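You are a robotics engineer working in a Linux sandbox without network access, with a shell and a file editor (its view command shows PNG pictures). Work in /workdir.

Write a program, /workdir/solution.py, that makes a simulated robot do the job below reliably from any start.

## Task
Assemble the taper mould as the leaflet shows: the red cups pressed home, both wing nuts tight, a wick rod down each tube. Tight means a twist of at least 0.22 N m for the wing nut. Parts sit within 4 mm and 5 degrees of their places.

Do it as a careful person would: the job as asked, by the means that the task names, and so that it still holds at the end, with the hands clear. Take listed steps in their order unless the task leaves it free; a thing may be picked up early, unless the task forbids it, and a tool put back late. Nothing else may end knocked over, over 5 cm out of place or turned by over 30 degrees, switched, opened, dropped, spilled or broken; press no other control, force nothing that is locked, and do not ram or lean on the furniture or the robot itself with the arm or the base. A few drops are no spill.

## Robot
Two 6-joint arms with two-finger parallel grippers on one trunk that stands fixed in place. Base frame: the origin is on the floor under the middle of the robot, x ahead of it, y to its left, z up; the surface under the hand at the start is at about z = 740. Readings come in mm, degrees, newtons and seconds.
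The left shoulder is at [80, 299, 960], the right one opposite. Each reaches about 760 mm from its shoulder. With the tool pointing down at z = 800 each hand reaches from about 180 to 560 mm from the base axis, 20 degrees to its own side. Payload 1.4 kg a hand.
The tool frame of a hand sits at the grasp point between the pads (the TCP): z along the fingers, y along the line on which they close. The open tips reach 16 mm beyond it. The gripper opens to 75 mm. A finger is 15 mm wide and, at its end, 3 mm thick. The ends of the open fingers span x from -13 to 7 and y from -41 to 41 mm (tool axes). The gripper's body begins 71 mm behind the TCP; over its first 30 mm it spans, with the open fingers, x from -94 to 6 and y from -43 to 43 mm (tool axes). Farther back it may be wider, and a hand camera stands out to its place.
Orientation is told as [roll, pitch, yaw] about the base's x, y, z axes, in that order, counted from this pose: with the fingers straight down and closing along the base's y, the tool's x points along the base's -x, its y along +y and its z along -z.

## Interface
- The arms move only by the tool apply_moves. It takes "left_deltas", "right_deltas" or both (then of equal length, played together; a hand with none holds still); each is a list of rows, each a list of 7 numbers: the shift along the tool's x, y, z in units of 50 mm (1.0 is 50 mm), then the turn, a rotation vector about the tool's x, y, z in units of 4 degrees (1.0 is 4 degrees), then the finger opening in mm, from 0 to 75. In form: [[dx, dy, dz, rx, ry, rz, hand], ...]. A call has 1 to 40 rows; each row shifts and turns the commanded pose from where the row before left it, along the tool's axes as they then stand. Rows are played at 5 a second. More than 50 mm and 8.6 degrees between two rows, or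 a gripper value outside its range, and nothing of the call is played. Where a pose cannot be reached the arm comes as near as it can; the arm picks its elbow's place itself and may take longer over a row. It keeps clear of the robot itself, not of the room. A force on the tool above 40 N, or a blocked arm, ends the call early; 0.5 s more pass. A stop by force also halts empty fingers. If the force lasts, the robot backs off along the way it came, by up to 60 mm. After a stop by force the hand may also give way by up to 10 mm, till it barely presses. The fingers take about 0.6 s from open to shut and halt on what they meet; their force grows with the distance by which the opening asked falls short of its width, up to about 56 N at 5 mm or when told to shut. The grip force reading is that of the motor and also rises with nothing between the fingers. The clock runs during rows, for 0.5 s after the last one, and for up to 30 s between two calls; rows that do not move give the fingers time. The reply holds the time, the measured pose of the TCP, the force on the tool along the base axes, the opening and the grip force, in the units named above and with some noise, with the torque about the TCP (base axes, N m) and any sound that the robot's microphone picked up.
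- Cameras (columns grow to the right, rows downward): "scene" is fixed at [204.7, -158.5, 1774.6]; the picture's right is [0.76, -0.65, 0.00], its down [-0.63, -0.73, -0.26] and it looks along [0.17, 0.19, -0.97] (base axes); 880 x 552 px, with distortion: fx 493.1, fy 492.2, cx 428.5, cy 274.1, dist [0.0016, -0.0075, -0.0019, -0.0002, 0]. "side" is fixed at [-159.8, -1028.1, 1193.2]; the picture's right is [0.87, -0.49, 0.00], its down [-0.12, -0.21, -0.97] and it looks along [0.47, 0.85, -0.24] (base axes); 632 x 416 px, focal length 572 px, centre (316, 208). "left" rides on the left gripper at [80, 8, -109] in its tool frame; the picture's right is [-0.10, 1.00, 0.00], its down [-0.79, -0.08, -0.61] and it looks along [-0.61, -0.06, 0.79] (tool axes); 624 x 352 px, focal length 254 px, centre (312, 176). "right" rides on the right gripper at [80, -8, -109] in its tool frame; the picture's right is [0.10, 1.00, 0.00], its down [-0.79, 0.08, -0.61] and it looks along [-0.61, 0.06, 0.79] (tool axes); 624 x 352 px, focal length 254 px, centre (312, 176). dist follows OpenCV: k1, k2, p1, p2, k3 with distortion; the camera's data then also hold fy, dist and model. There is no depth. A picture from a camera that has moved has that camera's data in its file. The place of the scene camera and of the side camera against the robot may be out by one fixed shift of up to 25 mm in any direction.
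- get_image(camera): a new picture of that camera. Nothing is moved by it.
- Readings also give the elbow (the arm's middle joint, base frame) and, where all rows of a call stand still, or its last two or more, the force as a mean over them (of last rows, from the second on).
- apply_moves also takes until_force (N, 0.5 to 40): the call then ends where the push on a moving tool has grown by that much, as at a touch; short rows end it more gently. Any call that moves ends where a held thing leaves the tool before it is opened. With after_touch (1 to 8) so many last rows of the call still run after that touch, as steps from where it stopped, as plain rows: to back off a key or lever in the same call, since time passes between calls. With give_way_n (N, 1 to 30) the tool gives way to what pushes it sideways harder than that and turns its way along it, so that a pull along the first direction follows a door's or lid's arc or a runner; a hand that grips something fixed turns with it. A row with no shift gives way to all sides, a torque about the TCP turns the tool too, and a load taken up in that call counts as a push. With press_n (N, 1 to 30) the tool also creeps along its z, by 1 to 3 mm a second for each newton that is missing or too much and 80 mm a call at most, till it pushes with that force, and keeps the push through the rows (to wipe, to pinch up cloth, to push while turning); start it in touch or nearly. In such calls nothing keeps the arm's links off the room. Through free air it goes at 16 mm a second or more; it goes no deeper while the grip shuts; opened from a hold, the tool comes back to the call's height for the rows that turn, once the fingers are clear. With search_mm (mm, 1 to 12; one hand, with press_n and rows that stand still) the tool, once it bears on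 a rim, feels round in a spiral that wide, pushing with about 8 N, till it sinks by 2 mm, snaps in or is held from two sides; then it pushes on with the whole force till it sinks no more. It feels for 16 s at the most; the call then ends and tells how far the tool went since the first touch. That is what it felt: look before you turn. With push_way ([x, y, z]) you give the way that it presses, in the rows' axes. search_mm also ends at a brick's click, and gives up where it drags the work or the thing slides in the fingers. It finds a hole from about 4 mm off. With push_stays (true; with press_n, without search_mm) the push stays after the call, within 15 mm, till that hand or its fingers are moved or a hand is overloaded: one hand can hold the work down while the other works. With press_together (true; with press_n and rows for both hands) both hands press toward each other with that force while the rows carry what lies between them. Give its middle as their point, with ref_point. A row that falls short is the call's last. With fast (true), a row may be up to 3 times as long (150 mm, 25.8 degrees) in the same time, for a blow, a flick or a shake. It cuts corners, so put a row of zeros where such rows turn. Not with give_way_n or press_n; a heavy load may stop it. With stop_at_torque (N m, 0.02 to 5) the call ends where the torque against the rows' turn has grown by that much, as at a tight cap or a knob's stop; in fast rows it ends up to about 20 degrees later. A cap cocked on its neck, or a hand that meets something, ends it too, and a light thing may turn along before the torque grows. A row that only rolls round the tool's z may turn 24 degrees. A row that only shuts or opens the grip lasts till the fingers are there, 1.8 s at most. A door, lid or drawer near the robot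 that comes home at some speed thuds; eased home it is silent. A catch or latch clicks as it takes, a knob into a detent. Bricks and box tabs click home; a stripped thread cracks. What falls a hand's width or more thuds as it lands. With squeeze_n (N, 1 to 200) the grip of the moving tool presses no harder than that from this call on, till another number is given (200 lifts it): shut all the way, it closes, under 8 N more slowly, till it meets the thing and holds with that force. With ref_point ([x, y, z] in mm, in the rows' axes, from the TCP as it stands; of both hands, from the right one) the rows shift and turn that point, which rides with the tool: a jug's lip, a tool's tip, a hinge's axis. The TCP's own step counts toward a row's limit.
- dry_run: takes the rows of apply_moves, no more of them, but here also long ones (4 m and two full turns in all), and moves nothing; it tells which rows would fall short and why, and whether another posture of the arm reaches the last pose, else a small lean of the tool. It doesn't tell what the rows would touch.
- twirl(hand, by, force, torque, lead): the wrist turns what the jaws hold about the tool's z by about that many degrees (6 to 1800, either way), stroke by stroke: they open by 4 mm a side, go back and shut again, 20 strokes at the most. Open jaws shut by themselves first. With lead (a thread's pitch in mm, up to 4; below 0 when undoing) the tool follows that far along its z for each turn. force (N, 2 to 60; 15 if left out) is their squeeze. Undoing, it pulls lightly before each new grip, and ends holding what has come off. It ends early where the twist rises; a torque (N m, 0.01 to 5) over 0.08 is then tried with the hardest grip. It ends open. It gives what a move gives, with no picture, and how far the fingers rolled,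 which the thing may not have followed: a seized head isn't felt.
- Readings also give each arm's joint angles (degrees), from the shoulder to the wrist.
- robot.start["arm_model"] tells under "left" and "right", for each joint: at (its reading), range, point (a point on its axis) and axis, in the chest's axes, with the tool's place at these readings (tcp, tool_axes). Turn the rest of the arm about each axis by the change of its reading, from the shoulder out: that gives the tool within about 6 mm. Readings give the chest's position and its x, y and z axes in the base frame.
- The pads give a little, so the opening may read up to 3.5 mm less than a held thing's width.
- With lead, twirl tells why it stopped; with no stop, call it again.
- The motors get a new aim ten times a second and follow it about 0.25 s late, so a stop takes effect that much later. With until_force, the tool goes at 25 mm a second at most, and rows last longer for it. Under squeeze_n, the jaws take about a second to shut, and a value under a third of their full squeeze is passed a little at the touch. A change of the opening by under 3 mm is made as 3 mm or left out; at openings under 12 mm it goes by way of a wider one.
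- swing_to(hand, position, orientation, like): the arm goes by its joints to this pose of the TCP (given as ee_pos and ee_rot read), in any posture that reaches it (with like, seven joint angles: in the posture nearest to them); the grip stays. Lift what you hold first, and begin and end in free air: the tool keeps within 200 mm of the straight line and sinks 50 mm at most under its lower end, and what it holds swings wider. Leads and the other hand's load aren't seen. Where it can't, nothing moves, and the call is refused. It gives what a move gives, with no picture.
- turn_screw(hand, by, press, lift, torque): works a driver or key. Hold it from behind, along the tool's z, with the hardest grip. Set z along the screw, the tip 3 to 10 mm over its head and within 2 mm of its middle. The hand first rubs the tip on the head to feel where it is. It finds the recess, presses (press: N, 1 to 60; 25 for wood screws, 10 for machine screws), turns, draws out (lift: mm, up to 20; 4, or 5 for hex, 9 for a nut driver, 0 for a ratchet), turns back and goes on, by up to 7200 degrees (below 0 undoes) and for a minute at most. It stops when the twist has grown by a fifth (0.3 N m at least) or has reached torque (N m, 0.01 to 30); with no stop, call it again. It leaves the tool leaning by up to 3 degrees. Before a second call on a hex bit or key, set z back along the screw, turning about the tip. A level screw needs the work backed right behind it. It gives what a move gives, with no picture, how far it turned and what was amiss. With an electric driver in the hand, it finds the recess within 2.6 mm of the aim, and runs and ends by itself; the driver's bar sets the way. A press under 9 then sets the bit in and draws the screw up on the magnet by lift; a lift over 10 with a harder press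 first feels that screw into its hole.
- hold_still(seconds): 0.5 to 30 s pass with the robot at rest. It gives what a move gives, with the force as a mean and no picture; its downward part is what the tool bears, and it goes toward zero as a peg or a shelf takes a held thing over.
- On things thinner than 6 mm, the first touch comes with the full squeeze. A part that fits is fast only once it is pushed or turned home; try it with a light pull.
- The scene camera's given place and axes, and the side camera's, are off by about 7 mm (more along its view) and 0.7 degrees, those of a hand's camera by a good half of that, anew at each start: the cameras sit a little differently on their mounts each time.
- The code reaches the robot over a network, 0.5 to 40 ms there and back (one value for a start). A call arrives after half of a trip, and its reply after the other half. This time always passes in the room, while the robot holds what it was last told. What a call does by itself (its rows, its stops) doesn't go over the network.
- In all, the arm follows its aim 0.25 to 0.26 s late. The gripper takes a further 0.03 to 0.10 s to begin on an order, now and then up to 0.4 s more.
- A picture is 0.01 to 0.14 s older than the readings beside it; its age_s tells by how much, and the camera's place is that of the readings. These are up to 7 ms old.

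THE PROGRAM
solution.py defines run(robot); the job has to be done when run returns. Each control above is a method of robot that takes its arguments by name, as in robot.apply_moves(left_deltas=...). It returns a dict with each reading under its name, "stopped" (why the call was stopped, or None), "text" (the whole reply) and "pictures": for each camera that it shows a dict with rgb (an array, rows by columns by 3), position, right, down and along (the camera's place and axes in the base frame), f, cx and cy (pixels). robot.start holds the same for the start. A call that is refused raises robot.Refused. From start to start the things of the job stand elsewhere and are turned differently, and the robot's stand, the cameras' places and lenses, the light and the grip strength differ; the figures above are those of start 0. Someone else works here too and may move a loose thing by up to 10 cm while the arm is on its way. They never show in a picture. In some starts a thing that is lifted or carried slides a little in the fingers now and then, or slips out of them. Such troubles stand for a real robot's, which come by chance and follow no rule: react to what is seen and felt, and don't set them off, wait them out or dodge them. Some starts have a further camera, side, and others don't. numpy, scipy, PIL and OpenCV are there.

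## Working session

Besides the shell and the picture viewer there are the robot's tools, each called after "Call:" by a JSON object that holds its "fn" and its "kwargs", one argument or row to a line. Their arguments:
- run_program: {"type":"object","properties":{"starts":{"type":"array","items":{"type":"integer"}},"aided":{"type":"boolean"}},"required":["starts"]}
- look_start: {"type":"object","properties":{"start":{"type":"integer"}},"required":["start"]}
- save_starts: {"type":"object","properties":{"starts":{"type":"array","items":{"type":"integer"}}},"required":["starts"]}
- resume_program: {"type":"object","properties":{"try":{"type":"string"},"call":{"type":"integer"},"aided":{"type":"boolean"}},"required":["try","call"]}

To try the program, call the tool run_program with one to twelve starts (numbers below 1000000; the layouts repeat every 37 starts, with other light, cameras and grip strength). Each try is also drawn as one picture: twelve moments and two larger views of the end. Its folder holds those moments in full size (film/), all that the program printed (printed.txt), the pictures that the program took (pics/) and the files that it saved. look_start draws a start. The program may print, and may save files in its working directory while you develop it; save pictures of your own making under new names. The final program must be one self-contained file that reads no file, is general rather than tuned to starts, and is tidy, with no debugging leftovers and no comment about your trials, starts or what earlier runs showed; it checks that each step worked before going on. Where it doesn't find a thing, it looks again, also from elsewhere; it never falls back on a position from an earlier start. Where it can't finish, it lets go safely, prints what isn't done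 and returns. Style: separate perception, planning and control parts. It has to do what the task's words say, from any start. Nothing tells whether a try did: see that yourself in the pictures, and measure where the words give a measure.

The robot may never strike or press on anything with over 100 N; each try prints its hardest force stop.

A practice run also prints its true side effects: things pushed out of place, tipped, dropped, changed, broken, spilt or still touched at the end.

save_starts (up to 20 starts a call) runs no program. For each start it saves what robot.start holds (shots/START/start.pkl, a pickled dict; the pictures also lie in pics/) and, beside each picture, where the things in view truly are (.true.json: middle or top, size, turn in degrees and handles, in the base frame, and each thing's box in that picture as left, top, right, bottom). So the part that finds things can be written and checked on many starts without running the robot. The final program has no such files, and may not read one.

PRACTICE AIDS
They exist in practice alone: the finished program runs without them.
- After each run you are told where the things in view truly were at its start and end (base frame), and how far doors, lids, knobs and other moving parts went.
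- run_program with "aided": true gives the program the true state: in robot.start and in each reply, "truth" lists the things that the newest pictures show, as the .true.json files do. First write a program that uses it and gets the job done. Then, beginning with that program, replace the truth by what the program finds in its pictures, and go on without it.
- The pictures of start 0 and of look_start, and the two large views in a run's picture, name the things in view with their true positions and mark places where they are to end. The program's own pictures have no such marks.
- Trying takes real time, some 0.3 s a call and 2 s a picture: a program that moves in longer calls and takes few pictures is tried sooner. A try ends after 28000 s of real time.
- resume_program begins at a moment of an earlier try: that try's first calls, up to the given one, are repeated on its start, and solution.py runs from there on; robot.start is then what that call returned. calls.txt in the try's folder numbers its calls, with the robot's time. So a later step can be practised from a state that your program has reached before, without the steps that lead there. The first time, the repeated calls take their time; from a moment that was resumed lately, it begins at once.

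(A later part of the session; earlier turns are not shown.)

```bash
cd /workdir/dev; cat src/h_clearance.py src/i_plans.py
```

```text
# ======================================================================================================
# Planning: reach, clearance and routes
# ======================================================================================================

TABLE = corners((-260, -900, 700), (700, 900, TABLE_TOP))
FLOORS = [TABLE, BOARD, BASE, BLOCK + 3 * EZ] + RESTS  # the fingers go down with a cup as it is pressed home
FIXTURES = [RACK] + POSTS + [cylinder(radius, MAT_TOP, top, (x, y), 8) for x, y, radius, top in PEGS]
LEAST_GAP, SAFE_GAP, GOOD_GAP, TRAVEL_GAP = 0.5, 3.0, 9.0, 14.0
LEAST_BEND, SAFE_BEND = 10 * DEG, 22 * DEG
LAST_RESORT = 30.0  # the cost of going below a safe gap or a safe bend of the elbow
FINGERTIP_BALL = 5.0  # only the balls of the fingertips are smaller than this


class Obstacles:
    """Convex pieces to keep clear of. The fingertips may come closer to the floors than to the others."""

    def __init__(self, pieces, floors=FLOORS):
        self.pieces = [(piece.min(0), piece.max(0), faces(piece).astype(np.float32), is_floor)
                       for group, is_floor in ((pieces, False), (floors, True)) for piece in group]

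    def gaps(self, balls, at_work=False):
        """The least gap, up to a little over the one for travel, for each set of balls (x, y, z, radius)."""
        flat, far = balls.reshape(-1, 4).astype(np.float32), TRAVEL_GAP + 1
        gaps = np.full(len(flat), far, np.float32)
        lows, highs = (np.ascontiguousarray(flat[:, :3].T + sign * (flat[:, 3] + far)) for sign in (-1, 1))
        low_most, high_most = lows.min(1, initial=np.inf), highs.max(1, initial=-np.inf)
        for low, high, planes, is_floor in self.pieces:
            if (low < high_most).all() and (high > low_most).all():
                near = np.flatnonzero((lows[2] < high[2]) & (lows[1] < high[1]) & (highs[1] > low[1]))
                near = near[(lows[0, near] < high[0]) & (highs[0, near] > low[0])]
                heights = (planes[:, :3] @ flat[near, :3].T + planes[:, 3:]).max(0) - flat[near, 3]
                if is_floor and at_work:
                    heights = np.where(flat[near, 3] < FINGERTIP_BALL, 5 + 4 * heights, heights)
                gaps[near] = np.minimum(gaps[near], heights)
        return gaps.reshape(balls.shape[:-1]).min(-1)


def hand_balls():
    """Balls that fill the shut hand, and for each the side to which it moves as the hand opens."""
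    levels, balls = np.array(FINGER_LEVELS[::-1]), []
    for z in (14.7, 10, 4, -3, -11, -21, -33, -47, -62):
        back, radius = np.interp(z, levels[:, 0], levels[:, 1]), np.interp(z, levels[:, 0], levels[:, 2]) / 2
        for x in np.linspace(back + radius, FINGER_FRONT - radius, int((FINGER_FRONT - back) / (2 * radius + 4)) + 2):
            balls += [(x, side * radius, z, radius + 0.02 * (14.7 - z), side) for side in (1, -1)]
    balls += [(x, y, -84, 19, 0) for x in (-80, -56, -32, -8) for y in (-29, 0, 29)]
    balls += [(-44, 0, z, 36, 0) for z in (-115, -145)] + [(x, 0, -117, 12, 0) for x in (5, 25, 45, 65)]
    return np.array(balls + [(87, y, -119, 24, 0) for y in (-6, 6)])


HAND_BALLS = hand_balls()


def arm_balls(model, joints, opening, load=np.zeros((0, 3))):
    """Balls that fill the hand, the wrist and the forearm at these joint readings, with a load's points."""
    points, axes, tool = chain(joints + model.joint_errors(joints, 0.0))
    hand = HAND_BALLS[:, :3] + np.asarray(opening)[..., None, None] / 2 * HAND_BALLS[:, 4:] * EY
    elbow, pitch, lean = points[..., 2, :], points[..., 3, :], points[..., 4, :]
    links = [lean, lean + 60 * axes[..., 4, :], pitch, 0.75 * pitch + 0.25 * elbow, 0.5 * pitch + 0.5 * elbow]
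    centres = np.concatenate([carry(tool, hand), np.stack(links, -2), carry(tool, load)], -2)
    radii = np.r_[HAND_BALLS[:, 3], 40, 40, 42, 36, 36, np.zeros(len(load))]
    return np.concatenate([carry(model.shoulder(), centres), radii[:, None] + 0 * centres[..., :1]], -1)


def strain(model, joints):
    """A cost for postures near the ends of the arm's reach; infinite beyond them."""
    both = np.stack([joints, joints + model.joint_errors(joints, 0.0)])
    margin = np.minimum(both - JOINT_LOW, JOINT_HIGH - both).min((0, -1))
    margin, bend = np.minimum(margin - 3 * DEG, 70 * DEG - abs(joints[..., 4])), joints[..., 2] + np.pi / 2
    costs = np.maximum(1 - np.minimum(margin, bend - SAFE_BEND) / (12 * DEG), 0) ** 2 + LAST_RESORT * (bend < SAFE_BEND)
    return np.where((margin > 0) & (bend > LEAST_BEND), costs, np.inf)


def crowding(gaps):
    costs = 2 * np.maximum((GOOD_GAP - gaps) / (GOOD_GAP - SAFE_GAP), 0) ** 2 + LAST_RESORT * (gaps < SAFE_GAP)
    return np.where(gaps > LEAST_GAP, costs, np.inf)


def slant(tools):
    return angle_between(axis_of(tools), -EZ)


def raised(joints, heights):
    """The joints with the hand so much higher, or as near to that as the arm gets."""
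    tools = shifted(forward(joints), heights[..., None] * EZ)
    for _ in range(3):
        lifted, stretch = inverse(tools)
        lack = np.maximum((UPPER_ARM + FOREARM) * (1 - np.cos(SAFE_BEND / 2)) - stretch, 0)
        tools = shifted(tools, -1.1 * lack[..., None] * heading(lifted[..., 0]))
    lifted = np.clip(inverse(tools)[0], JOINT_LOW + 2 * DEG, JOINT_HIGH - 2 * DEG)
    lifted[..., 4:] = joints[..., 4:]
    return lifted


def upper_hull(heights):
    """The lowest arch that passes over all these evenly spaced heights."""
    first, last, between = np.ix_(*[np.arange(len(heights))] * 3)
    chords = heights[first] + (heights[last] - heights[first]) * (between - first) / np.maximum(last - first, 1)
    return np.where((first <= between) & (between <= last), chords, 0).max((0, 1))


def route(model, start, goal, opening, load, obstacles):
    """Joint readings that lead from one posture to another in an arch over everything."""
    count = int(np.clip(abs(goal - start).max() / (2.5 * DEG), 3, 48))
    direct, heights = np.linspace(start, goal, count), np.arange(0, 260, 12.0)
    postures = raised(direct[:, None] + 0 * heights[:, None], heights + 0 * direct[:, :1])
    gaps = obstacles.gaps(arm_balls(model, postures, opening, load))
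    tight = gaps < np.minimum(TRAVEL_GAP, gaps.max(1, keepdims=True))
    needed = np.minimum((tight * (heights + heights[1])).max(1), heights[-1])
    arch = upper_hull(np.maximum(needed, np.maximum(np.r_[needed[1:], 0], np.r_[0, needed[:-1]])))
    climb, sink = np.arange(0, arch[0], 10), np.arange(0, arch[-1], 10)[::-1]
    return raised(direct[np.r_[0 * climb, np.arange(count), 0 * sink - 1].astype(int)], np.r_[climb, arch, sink])[1:]
# ======================================================================================================
# Planning: grips and moves
# ======================================================================================================

ENTRY = {CUP: 15.0, TUBE: 18.0, PLATE: 31.0, NUT: 16.0, ROD: 103.0}  # from where a part is lowered into its place
FINGER_ROOM, RELEASE_ROOM = 8.0, 5.0  # between each open finger and the part
ROOMS = ((FINGER_ROOM, 0.0), (FINGER_ROOM / 2, LAST_RESORT))  # for taking a part, with their costs
REGRIP_COST = 8.0
ROD_FALL = 6.0  # how far a rod may drop into its tube when it is let go
# For turning, a nut is held by its hub, with the tool tipped so that the wrist stays over the stud.
HUB_GRIP = pose(about(EY, -15 * DEG) @ FINGERS_DOWN, 1.5 * EZ) @ pose(position=(-1, 0, -13.5))
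SWEEP, WING_ROOM = 95 * DEG, 52.0


@dataclass
class Grips:
    """Ways to hold a part: the tool's poses in the part's frame, and how poor each is."""

    tools: np.ndarray
    costs: np.ndarray

    def __getitem__(self, chosen):
        return Grips(self.tools[chosen], self.costs[chosen])


def make_grips(*families):
    """Each family: the turns about the part's z, x and y, the points taken and the pads' points, with costs."""
    tools, costs = [], []
    for spin, skew, tilt_range, points, pads in families:
        tilts = np.arange(*tilt_range, 7.5) * DEG
        turned = about(EZ, spin * DEG) @ about(EX, skew * DEG) @ about(EY, tilts) @ FINGERS_DOWN
        for *point, point_cost in points:
            for x, z, pad_cost in pads:
                tools.append(pose(turned, point) @ pose(position=(-x, 0, -z)))
                costs += [point_cost + pad_cost + abs(skew) / 10] * len(turned)
    return Grips(np.concatenate(tools), np.array(costs))


ALL_ROUND = (-180, 180)
TIP_PADS = [(-1, 10, 0), (-0.5, 12, 0.6), (-7, 7.5, 0.3), (-6, 10, 1.0), (2.5, 12.5, 1.2)]
EDGE_PADS = [(4.3, 14.2, 2.5), (1, 13.8, 2), (-3.8, 12.4, 2)]  # for a flag that lies flat
PLATE_POINTS = [(x, 0, 0, (x / 75) ** 2) for x in range(-120, 121, 30)]
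# With one finger in a hole, a hand that has to lean far over still gets a good hold of the plate, by the web beside it.
PLATE_WEB = 14.0
WEB_POINTS = [(x, side * (22 - PLATE_WEB / 2), 0, 1 + (x / 50) ** 2) for x in SOCKETS for side in (1, -1)]
GRIPS = {
    CUP: make_grips((0, 0, ALL_ROUND, [(0, 0, 5, 0), (0, 0, 9, 0.3)], [(-1, 10, 0.2), (-3, 6, 0), (-1, 12.5, 1.5)])),
    TUBE: make_grips((0, 0, ALL_ROUND, [(0, 0, 25, 0), (0, 0, 8, 0.5)], [(-1, 9, 0.6), (-3, 3, 0), (-1, 12, 1.8)])),
    PLATE: make_grips(*[(0, skew, (-30, 31), PLATE_POINTS, [(-2, 7, 0.3), (-4, 1, 0)]) for skew in (0, 14, -14)],
                      (0, 0, (-30, 31), PLATE_POINTS, [(-1, 12, 1), (0, 13.3, 2)]),
                      *[(0, skew, (-30, 8), WEB_POINTS, [(-1.5, 8, 0), (-0.5, 10.5, 1)]) for skew in (26, -26)],
                      *[(0, skew, (-30, 8), WEB_POINTS, [(-1, 10.5, 2), (0, 12.5, 4)]) for skew in (0, 14, -14)]),
    NUT: make_grips((0, 0, ALL_ROUND, [(0, 0, 0.5, 0)], TIP_PADS[:2]),
                    (90, 0, ALL_ROUND, [(0, 0, 8.1, 1)], [(-2, 7, 0)])),
    ROD: make_grips((0, 0, ALL_ROUND, [(0, 0, 3, 0)], [(-1, 9, 0)]),
                    (90, 0, ALL_ROUND, [(0, 0, 0, 1)], TIP_PADS[:3] + EDGE_PADS)),
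}


def tool_attitudes(yaw, skew, tilt):
    """The tool's orientations for angles in degrees: its heading, then how it leans along its y and its x."""
    return about(EZ, yaw * DEG) @ about(EX, skew * DEG) @ about(EY, tilt * DEG) @ FINGERS_DOWN


def pinches(part, any_way):
    """Grips across a squat part or a rod's flag as it lies: along its x, or from any side."""
    yaw, skew, tilt = (grid(range(0, 360, 15), (0, -12, 12, -24, 24), range(-48, 49, 12)) if any_way
                       else grid((0, 180), [0], range(-48, 49, 4)))
    rotations = tool_attitudes(yaw + yaw_of(part.frame) / DEG + 90, skew, tilt)
    points, closing = carry(part.frame, part.kind.body), rotations[..., 1]
    spans = closing @ points.T
    ends = np.stack([np.exp((sign * spans - (sign * spans).max(1, keepdims=True)) / 0.7) for sign in (1, -1)], 1)
    contacts = ends @ points / ends.sum(-1, keepdims=True)
    opposed = angle_between(contacts[:, 0] - contacts[:, 1], closing) < 28 * DEG
    contacts = np.where(opposed[:, None, None], contacts, points.mean(0) if part.kind is ROD else part.middle)
    lowest = np.take_along_axis(contacts, contacts[..., 2:].argmin(1)[:, None], 1)[:, 0]
    lowest += closing * ((spans.max(1) + spans.min(1)) / 2 - (lowest * closing).sum(1))[:, None]
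    sideways = np.arange(-10, 11, 2.0)[:, None, None] * unit(np.cross(closing, EZ))
    tools = shifted(pose(rotations, lowest) @ pose(position=(2, 0, -7)), sideways)
    clearances = tip_clearance(tools, np.ptp(spans, axis=1) + 2 * FINGER_ROOM)
    tools = shifted(tools, np.maximum(1 - clearances, 0)[..., None] * EZ)
    edges = faces(FINGER_PAD[:, ::2])
    margins = -(carry(invert(tools), contacts)[..., ::2] @ edges[:, :2].T + edges[:, 2]).max(-1).max(-1)
    best = (np.minimum(margins, 4) - 0.01 * norm(sideways)).argmax(0), np.arange(len(yaw))
    costs = 3.0 * ~opposed + abs(np.sin(yaw * DEG)) + np.maximum(2.5 - margins[best], 0) ** 2 / 2
    off_wire = (abs(closing @ axis_of(part.frame)) < 0.8) | (part.kind is not ROD)
    return Grips(invert(part.frame) @ tools[best], costs)[(margins[best] > -0.5) & off_wire]


def tip_clearance(tools, openings):
    """How high the fingertips stay over the ground as they open this wide."""
    sides = (np.asarray(openings)[..., None] / 2 + 3) * np.array([-1, -0.5, 0.5, 1])
    points = (carry(tools, FINGER_PAD)[..., None, :, :] + sides[..., None, None] * tools[..., None, None, :3, 1])
    return (points[..., 2] - ground(points)).min((-1, -2))


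def widths(kind, tools):
    """How wide a part is between the fingers, for poses of the tool in its frame."""
    by_web = (kind is PLATE) & (abs(carry(tools, 10 * EZ)[..., 1]) > 9)
    return np.where(by_web, PLATE_WEB, np.ptp(tools[..., :3, 1] @ kind.body.T, axis=-1))


def displaced(grip, meant, actual):
    """The grip that results from another tool pose than was meant; the fingers centre the part and square it."""
    return grip @ nudged(np.eye(4), difference(invert(meant) @ actual, np.eye(4)) * (1, 0, 1, 0, 1, 0))


@dataclass
class Taking:
    """A plan to take a part, with the cost of all that follows from it."""

    cost: float = np.inf
    side: str = None
    part: Part = None
    tool: np.ndarray = None
    grip: np.ndarray = None  # the tool's pose in the part's frame once the fingers have shut
    room: float = FINGER_ROOM

    @property
    def opening(self):
        return widths(self.part.kind, invert(self.part.frame) @ self.tool) + 2 * self.room


@dataclass
class Putting:
    """A plan to put a held part into a place, or down somewhere; for good, or for a new grip."""

    cost: float = np.inf
    goal: np.ndarray = None
    place: int = None
    for_good: bool = False


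@dataclass
class Turning:
    """A plan to turn a nut. The hand rolls round an axis that leans toward its shoulder as far as it has to."""

    cost: float = np.inf
    side: str = None
    azimuth: float = 0.0
    lean: float = 0.0

    @property
    def attitude(self):
        return about(EZ, self.azimuth) @ about(EY, -self.lean)

    def tools(self, centre, rolls):
        return pose(self.attitude @ about(EZ, rolls), centre) @ HUB_GRIP

    def roll(self, tool):
        return yaw_of(self.attitude.T @ rot(tool @ invert(HUB_GRIP)))

    def first_roll(self, nut):
        """The roll farthest back at which the wings lie between the fingers."""
        return SWEEP - (SWEEP + self.azimuth - yaw_of(nut.frame)) % np.pi


def spins(kind, free=False):
    """The turns about a part's z that make no difference."""
    return pose(about(EZ, np.arange(0, 360, 15 if kind.round or free else 180) * DEG))


def lift_height(part):
    """How far a part has to be lifted straight up before it can be carried off."""
    if stands(part, ROD):
        return ENTRY[ROD] if abs(part.frame[1, 3]) < BASE[:, 1].max() else RACK[:, 2].max() - MAT_TOP + 7
    return 30.0


def cheapest(plans):
    return min(plans, key=lambda plan: plan.cost)


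class Planner:
    """Chooses the arm, the grip and the way of each move."""

    def __init__(self, workspace, models):
        self.workspace, self.models = workspace, models
        self.used_rests = []  # those of the part that is being worked on; none is used twice
< truncated lines 291-353 >
...nge(len(grips.costs))]

    def fittings(self, side, kind, place, grips, obstacles):
        """The cost of putting a part into its place with each grip, and the part's poses for it."""
        goals = PLACES[kind][place] @ spins(kind, free=kind is NUT)
        tools = goals[:, None] @ grips.tools
        costs = (slant(tools) / (25 * DEG if kind in (CUP, NUT) else 35 * DEG)) ** 2
        costs += (norm(pos(grips.tools)[:, :2]) / 28) ** 2 * (kind is PLATE)
        costs[slant(tools) > (33 if kind is NUT else 53) * DEG] = np.inf
        openings = widths(kind, grips.tools) + 2 * RELEASE_ROOM
        tools = shifted(tools, ROD_FALL * (kind is ROD) * EZ)
        costs, rows = self.rate(side, tools, openings, max(ENTRY[kind], 25), obstacles, costs)
        return costs, goals[rows]

    def spots(self, part):
        """Free places on the mat to put a part down at: some that both arms reach, and some handy for each."""
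        x, y = grid(np.arange(-120, 141, 15.0), np.arange(-270, 281, 15.0))
        places = np.c_[x, y]
        boxes = bounds(self.workspace.pieces(part) + FIXTURES + [BASE] + RESTS)[..., :2]
        room = norm(np.maximum(boxes[:, 0] - places[:, None], places[:, None] - boxes[:, 1]).clip(0)).min(1)
        room = room - min(part.kind.radius, 25)
        costs = np.where(room > 8, 4 * np.maximum(1 - room / 45, 0) ** 2, np.inf)
        reaches = np.array([norm(places - pos(model.shoulder())[:2]) for model in self.models.values()])
        chosen = []
        for awkwardness in [reaches.max(0), abs(reaches[0] - 400), abs(reaches[1] - 400)] * 3:
            best = np.argmin(costs + awkwardness / 50)
            if np.isfinite(costs[best]):
                chosen.append(np.r_[places[best], MAT_TOP])
                costs[norm(places - places[best]) < 40] = np.inf
        return chosen

    def has_room(self, part, frames):
        balls = np.pad(carry(frames, part.kind.wires), ((0, 0), (0, 0), (0, 1)))
        return Obstacles(self.workspace.pieces(part) + FIXTURES, []).gaps(balls) > 8

    def rests(self, part):
        """Groups of poses in which a part could wait for a new grip, the most useful first."""
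        def free(frames):
            used = np.array(self.used_rests + [part.frame])[:, None]
            again = (norm(pos(frames) - pos(used)) < 20) & (angle_between(axis_of(frames), axis_of(used)) < 25 * DEG)
            return frames[self.has_room(part, frames) & ~again.any(0)]

        kind = part.kind
        if kind is ROD:
            yield [PLACES[ROD][place] for place in self.workspace.free_places(ROD)]
        spots = self.spots(part)
        for rotation in [swing(up, EZ) for up in kind.rests[:2]] * bool(spots):
            yaws = np.arange(12) * 150 if rotation[2, 2] < 0.99 else [0] if kind.round else (0, 90, 45, 135)
            frames = np.array([pose(about(EZ, yaw * DEG) @ rotation, spot) for spot in spots for yaw in yaws])
            frames = lowered(kind, shifted(frames, -rot(frames) @ kind.middle))
            yield free(frames[(ground(carry(frames, kind.wires)) == MAT_TOP).all(1)])

    def settings(self, side, kind, rest, grips, obstacles):
        """The cost of putting a part down with each grip so that it comes to a rest, and its poses for it.

        A squat part may be let go tipped, and the plate on a long edge; they right themselves. A rod may wait in a
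        tube turned in any way.
        """
        in_tube = stands(Part(kind, rest), ROD)
        turns = spins(kind, free=in_tube)
        frames, tips = (rest @ turns)[:, None], np.array([0, 10, 19, 26, 32, 37])[:, None, None] * DEG
        if kind in (TUBE, ROD) or (kind is CUP and axis_of(rest)[2] < 0.9):
            tips = tips[:1]
        tools = frames @ grips.tools
        tippings = unit(np.cross(axis_of(tools), -EZ)) * np.minimum(tips, slant(tools))[..., None]
        rotations = turn(tippings @ np.outer(rest[:3, 0], rest[:3, 0]) if kind is PLATE else tippings) @ rot(frames)
        positions = carry(rest, kind.middle) - rotations @ kind.middle
        positions[..., 2] = carry(rest, kind.vertices)[:, 2].min() - (rotations[..., 2, :] @ kind.vertices.T).min(-1)
        goals = pose(rotations, positions).reshape(-1, len(grips.costs), 4, 4)
        tools = goals @ grips.tools
        costs = np.repeat((tips[:, 0] / (17 * DEG)) ** 2, len(turns), 0) + (slant(tools) / (45 * DEG)) ** 2
        openings = widths(kind, grips.tools) + 2 * RELEASE_ROOM
        falls = np.maximum(1 - tip_clearance(tools, openings), 0)
        goals = shifted(goals, falls[..., None] * EZ)
        tools = shifted(goals @ grips.tools, ROD_FALL * in_tube * EZ)
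        costs = np.where((abs(tools[..., 2, 1]) < 0.6) & (falls < 8), costs + (falls / 2.5) ** 2, np.inf)
        costs, rows = self.rate(side, tools, openings, lift_height(Part(kind, rest)), obstacles, costs, keep=5)
        return costs, goals[rows, np.arange(len(rows))]

    def finishes(self, side, kind, grips, obstacles):
        """For each grip, the best way straight into a free place.

        Rods fill the tube farthest from the rack first. A tube that has drawn a cup out goes back to that socket.
        """
        parked = [place for place, part in self.workspace.mounted(kind).items()
                  if part.slack and (kind is ROD or part.doubts)]
        free = sorted(self.workspace.free_places(kind) + parked * (self.workspace.held is None))
        urgent = [place for place, cup in self.workspace.mounted(CUP).items() if cup.slack and place in free]
        options = [(*self.fittings(side, kind, place, grips, obstacles), place)
                   for place in (free[-1:] if kind is ROD else urgent or free)]
        return [cheapest(Putting(costs[i], goals[i], place, True) for costs, goals, place in options)
                for i in range(len(grips.costs))]

    def prospect(self, part, obstacles, finish_costs):
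        """The cost of going on with a part that waits somewhere, by the better arm."""
        pinched = part.kind is NUT and part.tilt > 30 * DEG
        grips = pinches(part, False) if pinched else GRIPS[part.kind]
        awry = slant(grips.tools) / DEG
        righting = np.where(awry < (86 if pinched else 76), 4 + (np.maximum(awry - 55, 0) / 12) ** 2, 2 * REGRIP_COST)
        righting += LAST_RESORT * (part.kind is ROD)
        return min((self.takings(side, part, grips, obstacles)[0]
                    + np.minimum(np.inf if pinched else finish_costs[side], REGRIP_COST + righting)).min()
                   for side in self.models)

    def detours(self, side, part, grips, obstacles, finish_costs):
        """For each grip, the best way to put a part down so that either arm can go on from there."""
        kind, best = part.kind, [Putting()] * len(grips.costs)
        for rests in self.rests(part):
            found = 0
            for rest in rests:
                costs, goals = self.settings(side, kind, rest, grips, obstacles)
                if np.isfinite(costs).any():
                    waiting = Part(kind, rest)
                    prospect = min(self.prospect(waiting, obstacles, finish_costs), 2 * LAST_RESORT)
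                    place = next((i for i, frame in enumerate(PLACES[kind]) if frame is rest), None)
                    best = [cheapest([old, Putting(REGRIP_COST + cost + prospect, goal, place)])
                            for old, cost, goal in zip(best, costs, goals)]
                    found += prospect < REGRIP_COST + (4 if axis_of(rest)[2] > 0.9 else 8)
                    if found > 2:
                        return best
            if found:
                break
        return best

    def finish_costs(self, kind, obstacles):
        """For each side and grip, the cost of getting a held part into its place; a rod may wait in a tube first."""
        costs, waits = {}, [PLACES[ROD][place] for place in self.workspace.free_places(ROD) if kind is ROD]
        for side in self.models:
            direct = [putting.cost for putting in self.finishes(side, kind, GRIPS[kind], obstacles)]
            later = [REGRIP_COST + 2 + self.settings(side, kind, wait, GRIPS[kind], obstacles)[0] for wait in waits]
            costs[side] = np.min([direct] + later, 0)
        return costs

    def plan_taking(self, parts, sides=SIDES):
        """The best way to take one of these parts of a kind: for its place if that can be, else for a detour."""
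        kind, obstacles = parts[0].kind, {part: self.obstacles(but=part) for part in parts}
        finish_costs, best = self.finish_costs(kind, obstacles[parts[0]]), Taking()
        for any_way in (False, True)[:1 if kind in (TUBE, PLATE) or stands(parts[0], ROD) else 2]:
            options = []
            for part in parts:
                grips = pinches(part, any_way) if any_way or (kind is NUT and part.tilt > 30 * DEG) else GRIPS[kind]
                options += [(side, part, grips, *self.takings(side, part, grips, obstacles[part]))
                            for side in sides if len(grips.costs)]
            for side, part, grips, costs, tools in options:
                if grips is GRIPS[kind]:
                    totals = costs + finish_costs[side]
                    i = totals.argmin()
                    best = cheapest([best, Taking(totals[i], side, part, tools[i], grips.tools[i])])
            for side, part, grips, costs, tools in sorted(options, key=lambda option: option[3].min()):
                if best.cost > REGRIP_COST + costs.min() + 4:
                    chosen = np.argsort(costs)[:min(70, np.isfinite(costs).sum())]
                    detours = self.detours(side, part, grips[chosen], obstacles[part], finish_costs)
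                    best = cheapest([best] + [Taking(costs[i] + detour.cost, side, part, tools[i], grips.tools[i])
                                              for i, detour in zip(chosen, detours)])
            if best.cost < LAST_RESORT:
                break
        return best

    def revised(self, plan):
        """A plan to take a part, made to fit what the latest picture shows of it."""
        part, before = plan.part, plan.part.frame
        if part not in self.workspace.parts:
            raise Interrupted("the part isn't where it was")
        self.workspace.sharpen(part)
        change, ideal = difference(part.frame, before), part.frame @ invert(before) @ plan.tool
        tools = np.stack([ideal, pose(rot(plan.tool), pos(ideal))])[int(stands(part, ROD)):]
        rooms, penalties = np.array(ROOMS).T[..., None]
        costs, rows = self.rate(plan.side, np.stack([tools, tools]), plan.opening + 2 * (rooms - plan.room),
                                lift_height(part), self.obstacles(but=part), penalties)
        slight = norm(change[:3]) < 2.5 and norm(change[3:]) < 8 * DEG
        worse = costs.min() > LAST_RESORT * (1 + plan.cost // LAST_RESORT)
        if norm(change[:3]) > 15 or norm(change[3:]) > 15 * DEG or (worse and not slight):
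            raise Interrupted("the part lies otherwise than it seemed")
        chosen = 0 if costs[0] < costs[-1] + 0.5 else -1
        plan.tool, plan.room = tools[chosen], rooms[rows[chosen], 0]
        plan.grip = displaced(plan.grip, ideal, plan.tool)
        return plan

    def plan_turning(self, nut):
        obstacles, centre, plans = self.obstacles(but=nut), pos(PLACES[NUT][nut.place]) - 3 * EZ, []
        for side, model in self.models.items():
            x, y, _ = centre - pos(model.shoulder())
            for lean in np.arange(0, 17, 2) * DEG:
                plan = Turning(0.0, side, np.arctan2(y, x), lean)
                tools = plan.tools(centre, np.linspace(-SWEEP, SWEEP, 13))
                plan.cost = self.rate(side, tools[None], WING_ROOM, 15, obstacles, (lean / (8 * DEG)) ** 2)[0].max()
                plans.append(plan)
        return cheapest(plans)

    def viewpoint(self, point, poorness, screens, distances):
        """The side and the joints for a close look at a point; poorness rates the directions to the camera."""
        *angles, distance = grid(range(0, 360, 15), (-25, 0, 25), range(-45, 46, 15), distances)
        rotations, obstacles, best = tool_attitudes(*angles), self.obstacles(), (2 * LAST_RESORT, None, None)
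        for side in SIDES:
            seat = self.models[side].seat()
            tools = pose(rotations, point) @ pose(position=-carry(seat, distance[:, None] * (0, -0.1, 1)))
            eyes = pos(tools @ seat)
            costs = poorness(unit(eyes - point)) + 20 * screened(point, eyes, screens) + distance / 50
            costs += np.where(pos(tools)[:, 2] > point[2] + 30, (slant(tools) / (45 * DEG)) ** 2, np.inf)
            cost, row = self.rate(side, tools[:, None], WIDE_OPEN, 10, obstacles, costs[:, None], keep=20)
            best = min(best, (cost[0], side, self.models[side].solve(tools[row[0]])[0]), key=lambda entry: entry[0])
        return best[1:]

    def plan_pressing(self, part):
        """The most upright way to grip a part that sits in its place."""
        plans, grips = [], GRIPS[part.kind]
        for side in self.models:
            costs, tools = self.takings(side, part, grips, self.obstacles(but=part))
            costs += (slant(tools) / (15 * DEG)) ** 2
            plans.append(Taking(costs.min(), side, part, tools[costs.argmin()], grips.tools[costs.argmin()]))
        return cheapest(plans)

    def plan_putting(self, side, part, grip, handicap=0.0):
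        """The best way on with a part that is held with this pose of the tool in its frame.

        The handicap counts against putting it straight into its place.
        """
        grips, obstacles = Grips(grip[None], np.zeros(1)), self.obstacles(but=part)
        plans = self.finishes(side, part.kind, grips, obstacles)
        plans[0].cost += handicap
        if plans[0].cost > REGRIP_COST + 4:
            plans += self.detours(side, part, grips, obstacles, self.finish_costs(part.kind, obstacles))
        return cheapest(plans)

    def plan_riddance(self, side, part, grip):
        """The last resort for a held part: to be let go over a free spot, so that it falls and topples least."""
        kind, spots = part.kind, np.array(self.spots(part))
        rotations = tool_attitudes(*grid(range(0, 360, 15), (-25, 0, 25), range(-45, 46, 15)))[:, None] @ rot(grip).T
        goals = lowered(kind, pose(rotations, spots - rotations @ kind.middle).reshape(-1, 4, 4))
        opening = widths(kind, grip) + 2 * RELEASE_ROOM
        goals = shifted(goals, np.maximum(3 - tip_clearance(goals @ grip, opening), 0)[:, None] * EZ)
        costs = ((carry(goals, kind.middle)[:, 2] - MAT_TOP) / 4 + unrest(kind, goals) / (30 * DEG)
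                 + (slant(goals @ grip) / (45 * DEG)) ** 2 + LAST_RESORT * ~self.has_room(part, goals))
        cost, row = self.rate(side, (goals @ grip)[:, None], opening, 30, self.obstacles(but=part), costs[:, None], 60)
        return Putting(cost[0], goals[row[0] if np.isfinite(cost[0]) else costs.argmin()])
```

```bash
cd /workdir/dev; cat src/n_hand.py src/o_nuts.py
```

```text
# ======================================================================================================
# Control: handling parts
# ======================================================================================================

SQUEEZE = {CUP: 5, TUBE: 25, PLATE: 45, NUT: 25, ROD: 20}
# A part is lowered in stages: the height over its place that is aimed at, and the one that shows that it is past a rim.
STAGES = {CUP: ((0, 5),), TUBE: ((5, 9), (-3, 3)), PLATE: ((15, 20), (-3, 3.5)), NUT: ((-2, 5),),
          ROD: ((88, 93), (-3, 3 + ROD_FALL))}
STIRS = (0, 2.0, 3.0, 4.5, 6.0)
PUSHES = (22, 28, 33, 38, 43)  # N, as reckoned from the joints' stiffness
SLID = {CUP: 6.0, TUBE: 4.5, PLATE: 3.0, NUT: 1.0, ROD: 5.0}  # the least shift in the fingers that a picture can tell
TUBE_SLIDE = 30.0  # how far a tube may slide along its length in the fingers
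HOPELESS = 5  # the number of failures at which a grip is given up
FINGERTIPS = (0, 0, 10)
PARKED = np.array([65, -10, 0, 0, 0, 0]) * DEG


class Hand:
    """An arm at work: it travels, looks, takes parts and puts them down."""

    def __init__(self, arm, workspace, planner):
        self.arm, self.workspace, self.planner = arm, workspace, planner
        self.part = self.grip = self.place = None
        self.parked, self.failures = False, 0

    def slide(self, goal, speed=10.0):
        check(self.arm.follow(self.arm.line(goal), speed))

    def rise(self, height, speed=12.0):
        self.slide(shifted(self.arm.tool, height * EZ), speed)

    @property
    def leeway(self):
        """How far the held part may stick out beyond where it is thought to be."""
        return TUBE_SLIDE * (self.part.kind is TUBE)

    def load(self):
        """The points that the held part may take up, in the tool's frame."""
        if not self.part:
            return np.zeros((0, 3))
        points = self.part.kind.wires
        return carry(invert(self.grip), points * (1, 1, 1 + self.leeway / abs(points[:, 2]).max()))

    def travel(self, joints, opening=None):
        arm = self.arm
        if not arm.command_known:
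            arm.anchor()
        width = max(arm.width, opening or 0)
        path = route(arm.model, arm.joints, joints, width, self.load(), self.planner.obstacles())
        self.parked = False
        check(arm.follow(path, 26 if self.part else 34, opening))

    def hover(self, tool, height, opening=None):
        self.travel(raised(self.arm.model.solve(tool)[0], np.array(height)), opening)

    def park(self):
        if not self.parked:
            self.travel(PARKED * (SIDES[self.arm.side], 1, 1, 1, 1, 1))
            self.parked = True

    def observe(self):
        """Takes a picture and learns from it where the arm, what it holds and the other parts are."""
        arm = self.arm
        for _ in range(2):
            view = arm.picture()
            if self.part:
                self.follow_part(view)
                view.hide([carry(arm.tool @ invert(self.grip), piece) for piece in self.part.kind.pieces], 8)
            unhidden = view.free.copy()
            view.hide(self.workspace.pieces_in_mould(), 1)
            if arm.locate(view) and self.workspace.prepare(view, arm.side):
                self.workspace.take_in(view)
                view = copy.copy(view)
                view.free = unhidden
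                return view
            check(arm.rest(2))
        return None

    def follow_part(self, view):
        """Takes note if a view shows that the held part has moved in the fingers."""
        kind, frame = self.part.kind, invert(self.grip)
        if self.arm.width < 0.6 * widths(kind, self.grip) - 2:
            self.failures += 1
        fit = fit_held(view, self.arm.model.seat(), kind, frame, self.arm.width)
        view.held = fit
        if fit.share > 0.55 and norm(carry(fit.frame, kind.vertices) - carry(frame, kind.vertices)).max() > SLID[kind]:
            self.grip = invert(fit.frame)

    def watch(self):
        """Looks, and gives up the move under way if the held part has shifted too much for its plan."""
        grip = self.grip
        self.observe()
        change = difference(self.grip, grip)
        if norm(change[:3]) > 8 + self.leeway or norm(change[3:]) > 8 * DEG:
            raise Interrupted(f"the {self.part.kind.name} has shifted in the fingers")

    def hold(self, part, grip):
        self.part = self.workspace.held = part
        self.grip, self.failures = grip, 0

    def listen(self):
        """A pop tells that a tube has drawn its cup out of the socket."""
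        if self.arm.heard("pop"):
            for place, cup in self.workspace.mounted(CUP).items():
                cup.fast &= self.place not in (place, None)

    def recover(self):
        """Gets back into free air after a move that went wrong."""
        arm = self.arm
        arm.rest(5)
        self.failures += 1
        if self.part and arm.width < 1.2:
            self.part.frame = arm.tool @ invert(self.grip)
            self.workspace.disturb(self.part)
            self.workspace.lose(self.part)
            self.hold(None, None)
        if not self.part and arm.opening < arm.width - 1:
            arm.rest(opening=arm.width + 2 * RELEASE_ROOM)
        arm.follow(arm.line(shifted(arm.tool, 35 * EZ)), 12)
        self.listen()

    def shut(self, squeeze):
        """Shuts the fingers and gives their opening. A part that shifts between them may stop the first try."""
        if self.arm.rest(opening=0, squeeze_n=squeeze):
            check(self.arm.rest(4))
        return self.arm.width

    def grasp(self, plan):
        arm, part = self.arm, plan.part
        for height in (75.0, 28.0)[part.place is not None:]:
            self.hover(plan.tool, height, plan.opening)
            view = self.observe()
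            if part.place is not None:
                self.workspace.confirm(part, view)
            plan = self.planner.revised(plan)
        low = part.place is None and tip_clearance(plan.tool, plan.opening) < 2.5
        arm.settle(shifted(plan.tool, (9 if part.kind is NUT else 16) * EZ), FINGERTIPS, tolerance=1.0, tries=3)
        self.workspace.disturb(part)
        arm.sink(shifted(plan.tool, -(4 if low else 0 if stands(part, ROD) else 1) * EZ), FINGERTIPS, step=3.0)
        width = self.shut(SQUEEZE[part.kind])
        as_meant = -(10 if part.kind is CUP else 5) < width - widths(part.kind, plan.grip) < 4 and width > 1.2
        somehow = part.kind in (NUT, ROD) and not stands(part, ROD) and width > 6
        if not (as_meant or somehow):
            arm.rest(opening=plan.opening)
            part.checked = False
            if part.place is None:
                self.workspace.lose(part)
            raise Interrupted(f"the fingers shut to {width} mm on the {part.kind.name}")
        self.workspace.parts.remove(part)
        self.hold(part, displaced(plan.grip, plan.tool, arm.tool))
        self.place, part.place, self.failures = part.place, None, 0 if as_meant else HOPELESS

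    def take(self, plan):
        self.grasp(plan)
        self.observe()
        self.rise(lift_height(self.part))

    def let_go(self, place=None):
        arm, part = self.arm, self.part
        part.frame, part.views, part.place = arm.tool @ invert(self.grip), [], place
        part.checked, part.doubts = False, 0
        check(arm.rest(opening=max(widths(part.kind, self.grip), arm.width) + 2 * RELEASE_ROOM))
        self.workspace.parts.append(part)
        self.hold(None, None)
        return part

    def put_down(self, plan):
        self.hover(plan.goal @ self.grip, lift_height(Part(self.part.kind, plan.goal)))
        self.watch()
        self.arm.settle(shifted(plan.goal, 10 * EZ) @ self.grip, tolerance=1.5, tries=1)
        self.arm.sink(shifted(plan.goal, -2.5 * EZ) @ self.grip)
        self.planner.used_rests.append(plan.goal)
        part = self.let_go()
        self.workspace.disturb(part)
        part.frame = lowered(part.kind, levelled(part.kind, part.frame))
        self.rise(30)

    def foot(self):
        """The middle of the held part's lower end, in the tool's frame."""
        return carry(invert(self.grip), self.part.kind.vertices[:, 2].min() * EZ)

    def aim(self, goal):
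        """Brings the held part right above its place."""
        arm, height = self.arm, ENTRY[self.part.kind]
        self.hover(goal @ self.grip, height + 6 + self.leeway)
        self.watch()
        if self.leeway:
            self.slide(shifted(goal, (height + 4) * EZ) @ self.grip)
        for _ in range(2):
            arm.settle(shifted(goal, height * EZ) @ self.grip, self.foot())
            self.watch()
            if arm.miss(shifted(goal, height * EZ) @ self.grip, self.foot()) < 1.0:
                break

    def height_over(self, goal):
        """How much of the way down to a pose the held part still has to go, at its highest corner."""
        ends = self.part.kind.vertices * (1, 1, 0) * (self.part.kind is PLATE)
        return (carry(self.arm.tool @ invert(self.grip), ends) - carry(goal, ends))[:, 2].max()

    def stir(self, goal, radius):
        """Rubs the held part round on the rim that it bears on, so that it drops in."""
        angles = np.linspace(0, 3 * np.pi, 32)
        radii = radius * np.interp(angles, np.array([0, 0.4, 2.4, 3]) * np.pi, [0, 1, 1, 0])
        steps = np.zeros((len(angles), 6))
        steps[:, :3] = radii[:, None] * heading(angles) + (self.height_over(goal) - 0.7) * EZ
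        steps[:, 5] = (self.part.kind is PLATE) * radii * np.sin(2.5 * angles) / STUDS[1]
        self.arm.creep(nudged(goal, steps) @ self.grip, self.foot(), weight=1.6)

    def centre_flag(self, goal):
        """Brings the held rod's flag right over its tube, since one that slides in off the middle turns."""
        tool = shifted(goal, 11 * EZ) @ self.grip
        self.arm.sink(tool, self.foot(), 8.0)
        self.arm.settle(tool, FINGERTIPS, tolerance=1.0, tries=2)

    def lower_in(self, goal):
        """Lowers the held part into its place, and feels for the way wherever it sticks."""
        kind = self.part.kind
        for depth, limit in STAGES[kind]:
            if kind is ROD and depth < 0:
                self.centre_flag(goal)
            for radius in STIRS:
                if radius:
                    self.stir(goal, radius)
                self.arm.sink(shifted(goal, depth * EZ) @ self.grip, self.foot(), 4.0 if kind is ROD else 2.0)
                if self.height_over(goal) > limit and radius > 2 and kind in (CUP, TUBE):
                    check(self.arm.push(2.5 * radius, self.foot()))
                if self.height_over(goal) < limit:
                    break
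            else:
                raise Interrupted(f"the {kind.name} doesn't go in")
        self.observe()
        askew = angle_between(axis_of(self.arm.tool @ invert(self.grip)), EZ) > 12 * DEG
        if askew or self.height_over(goal) > STAGES[kind][-1][1] + 1.5:
            raise Interrupted(f"the {kind.name} has given way in the fingers")

    def press_home(self, cup):
        """Pushes the held cup, or the tube in it, down with growing force till the cup snaps in."""
        self.shut(45)
        for force in PUSHES:
            stopped = cup.fast or self.arm.push(force, self.foot(), aslant=0.3)
            cup.fast |= self.arm.heard("snap")
            if stopped:
                break

    def holds_back(self, goal):
        """Whether the held part stays in its place under a light pull."""
        self.arm.creep(shifted(goal, np.array([[2], [4], [6], [8]]) * EZ) @ self.grip, self.foot())
        height = self.height_over(goal)
        self.arm.sink(goal @ self.grip, self.foot())
        return height < 3.5

    def leave(self, goal, place):
        """Lets go of a part that is in its place, and checks that it stays there."""
        part = self.let_go(place)
        part.frame = goal
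        self.rise(30)
        self.listen()
        self.workspace.confirm(part, self.observe())

    def insert(self, plan):
        self.place = plan.place
        self.aim(plan.goal)
        self.arm.heard("snap")
        self.lower_in(plan.goal)
        self.listen()
        if self.part.kind in (CUP, TUBE):
            cup = self.workspace.mounted(CUP)[plan.place] if self.part.kind is TUBE else self.part
            cup.fast |= self.arm.heard("snap")
            if not cup.fast and slant(self.arm.tool) < 35 * DEG:
                self.press_home(cup)
        if self.part.kind is ROD:
            self.part.fast = plan.for_good
        self.planner.used_rests = []
        self.leave(plan.goal, plan.place)

    def press(self, plan, cup):
        """Grips a cup that sits in its socket, or the tube in it, and presses it home.

        One that doesn't snap under the hardest push may have been home already.
        """
        goal, place = plan.part.frame, cup.place
        self.grasp(plan)
        self.press_home(cup)
        cup.fast = cup.fast or (self.height_over(goal) < 2.5 and (self.part is not cup or self.holds_back(goal)))
        if not cup.fast:
            raise Interrupted("the cup doesn't go home")
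        self.leave(goal, place)
# ======================================================================================================
# Control: tightening a wing nut
# ======================================================================================================

SEATING_TORQUE, FINAL_TORQUE = 0.15, 0.48  # N m; the final one is as read, with the wrist's own friction
MOST_STROKES = 22


class NutTurner:
    """Runs a nut down its stud in half turns, and tightens it."""

    def __init__(self, hand, nut, plan):
        self.hand, self.arm, self.nut, self.plan = hand, hand.arm, nut, plan

    @property
    def roll(self):
        return self.plan.roll(self.arm.tool)

    def joints(self, rolls, lift):
        return self.arm.model.solve(self.plan.tools(pos(self.nut.frame) + lift * EZ, rolls))[0]

    def sweep(self, roll, lift, **options):
        rolls = np.linspace(self.roll, roll, int(abs(roll - self.roll) / (5 * DEG)) + 2)[1:]
        return self.arm.follow(self.joints(rolls, lift), 34, **options)

    def note_turn(self, angle):
        x, y, height = pos(self.nut.frame)
        height = max(height + THREAD_PITCH * angle / (2 * np.pi), THREAD_END)
        self.nut.frame = pose(about(EZ, angle) @ rot(self.nut.frame), (x, y, height))

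    def wrench(self):
        """Turns on in small steps with the hardest grip. Tells whether the nut became tight."""
        self.hand.shut(200)
        for roll in np.arange(self.roll, -SWEEP - 12 * DEG, -4 * DEG)[1:]:
            check(self.arm.play([self.joints(roll, -1.0) + self.arm.bias] * 3))
            if self.arm.moment[2] > FINAL_TORQUE:
                return True
        return False

    def stroke(self, squeeze):
        """Grips the nut, turns it as far as the wrist goes and lets go. Tells whether it is tight."""
        arm = self.arm
        if self.hand.shut(squeeze) < 10:
            arm.rest(opening=WING_ROOM)
            raise Interrupted("the fingers missed the nut on its stud")
        start, by_wings = self.roll, arm.width > 30
        seated = self.sweep(-SWEEP + 5 * DEG, -1.5, stop_at_torque=SEATING_TORQUE)
        tight = bool(seated) and not by_wings and self.wrench()
        self.note_turn(self.roll - start + (arm.width > 30) * np.pi / 2)
        check(arm.rest(opening=WING_ROOM))
        return tight

    def run(self):
        arm, nut, plan = self.arm, self.nut, self.plan
        self.hand.hover(plan.tools(pos(nut.frame), plan.first_roll(nut)), 25.0, WING_ROOM)
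        self.hand.workspace.confirm(nut, self.hand.observe())
        if abs(plan.first_roll(nut) - self.roll) > 10 * DEG:
            check(self.sweep(plan.first_roll(nut), 25.0))
        tool = plan.tools(pos(nut.frame), plan.first_roll(nut))
        arm.settle(shifted(tool, 16 * EZ), FINGERTIPS, tolerance=1.0, tries=2)
        arm.sink(shifted(tool, -1 * EZ), FINGERTIPS, step=3.0)
        for count in range(MOST_STROKES):
            if self.stroke(12 if count < 2 else 25):
                break
            check(self.sweep(plan.first_roll(nut), 0.5))
        else:
            raise Interrupted("the nut doesn't get tight")
        self.hand.rise(30)
        nut.frame[2, 3] = THREAD_END
        self.hand.workspace.confirm(nut, self.hand.observe())
        nut.fast = nut.frame[2, 3] < THREAD_END + 3
```

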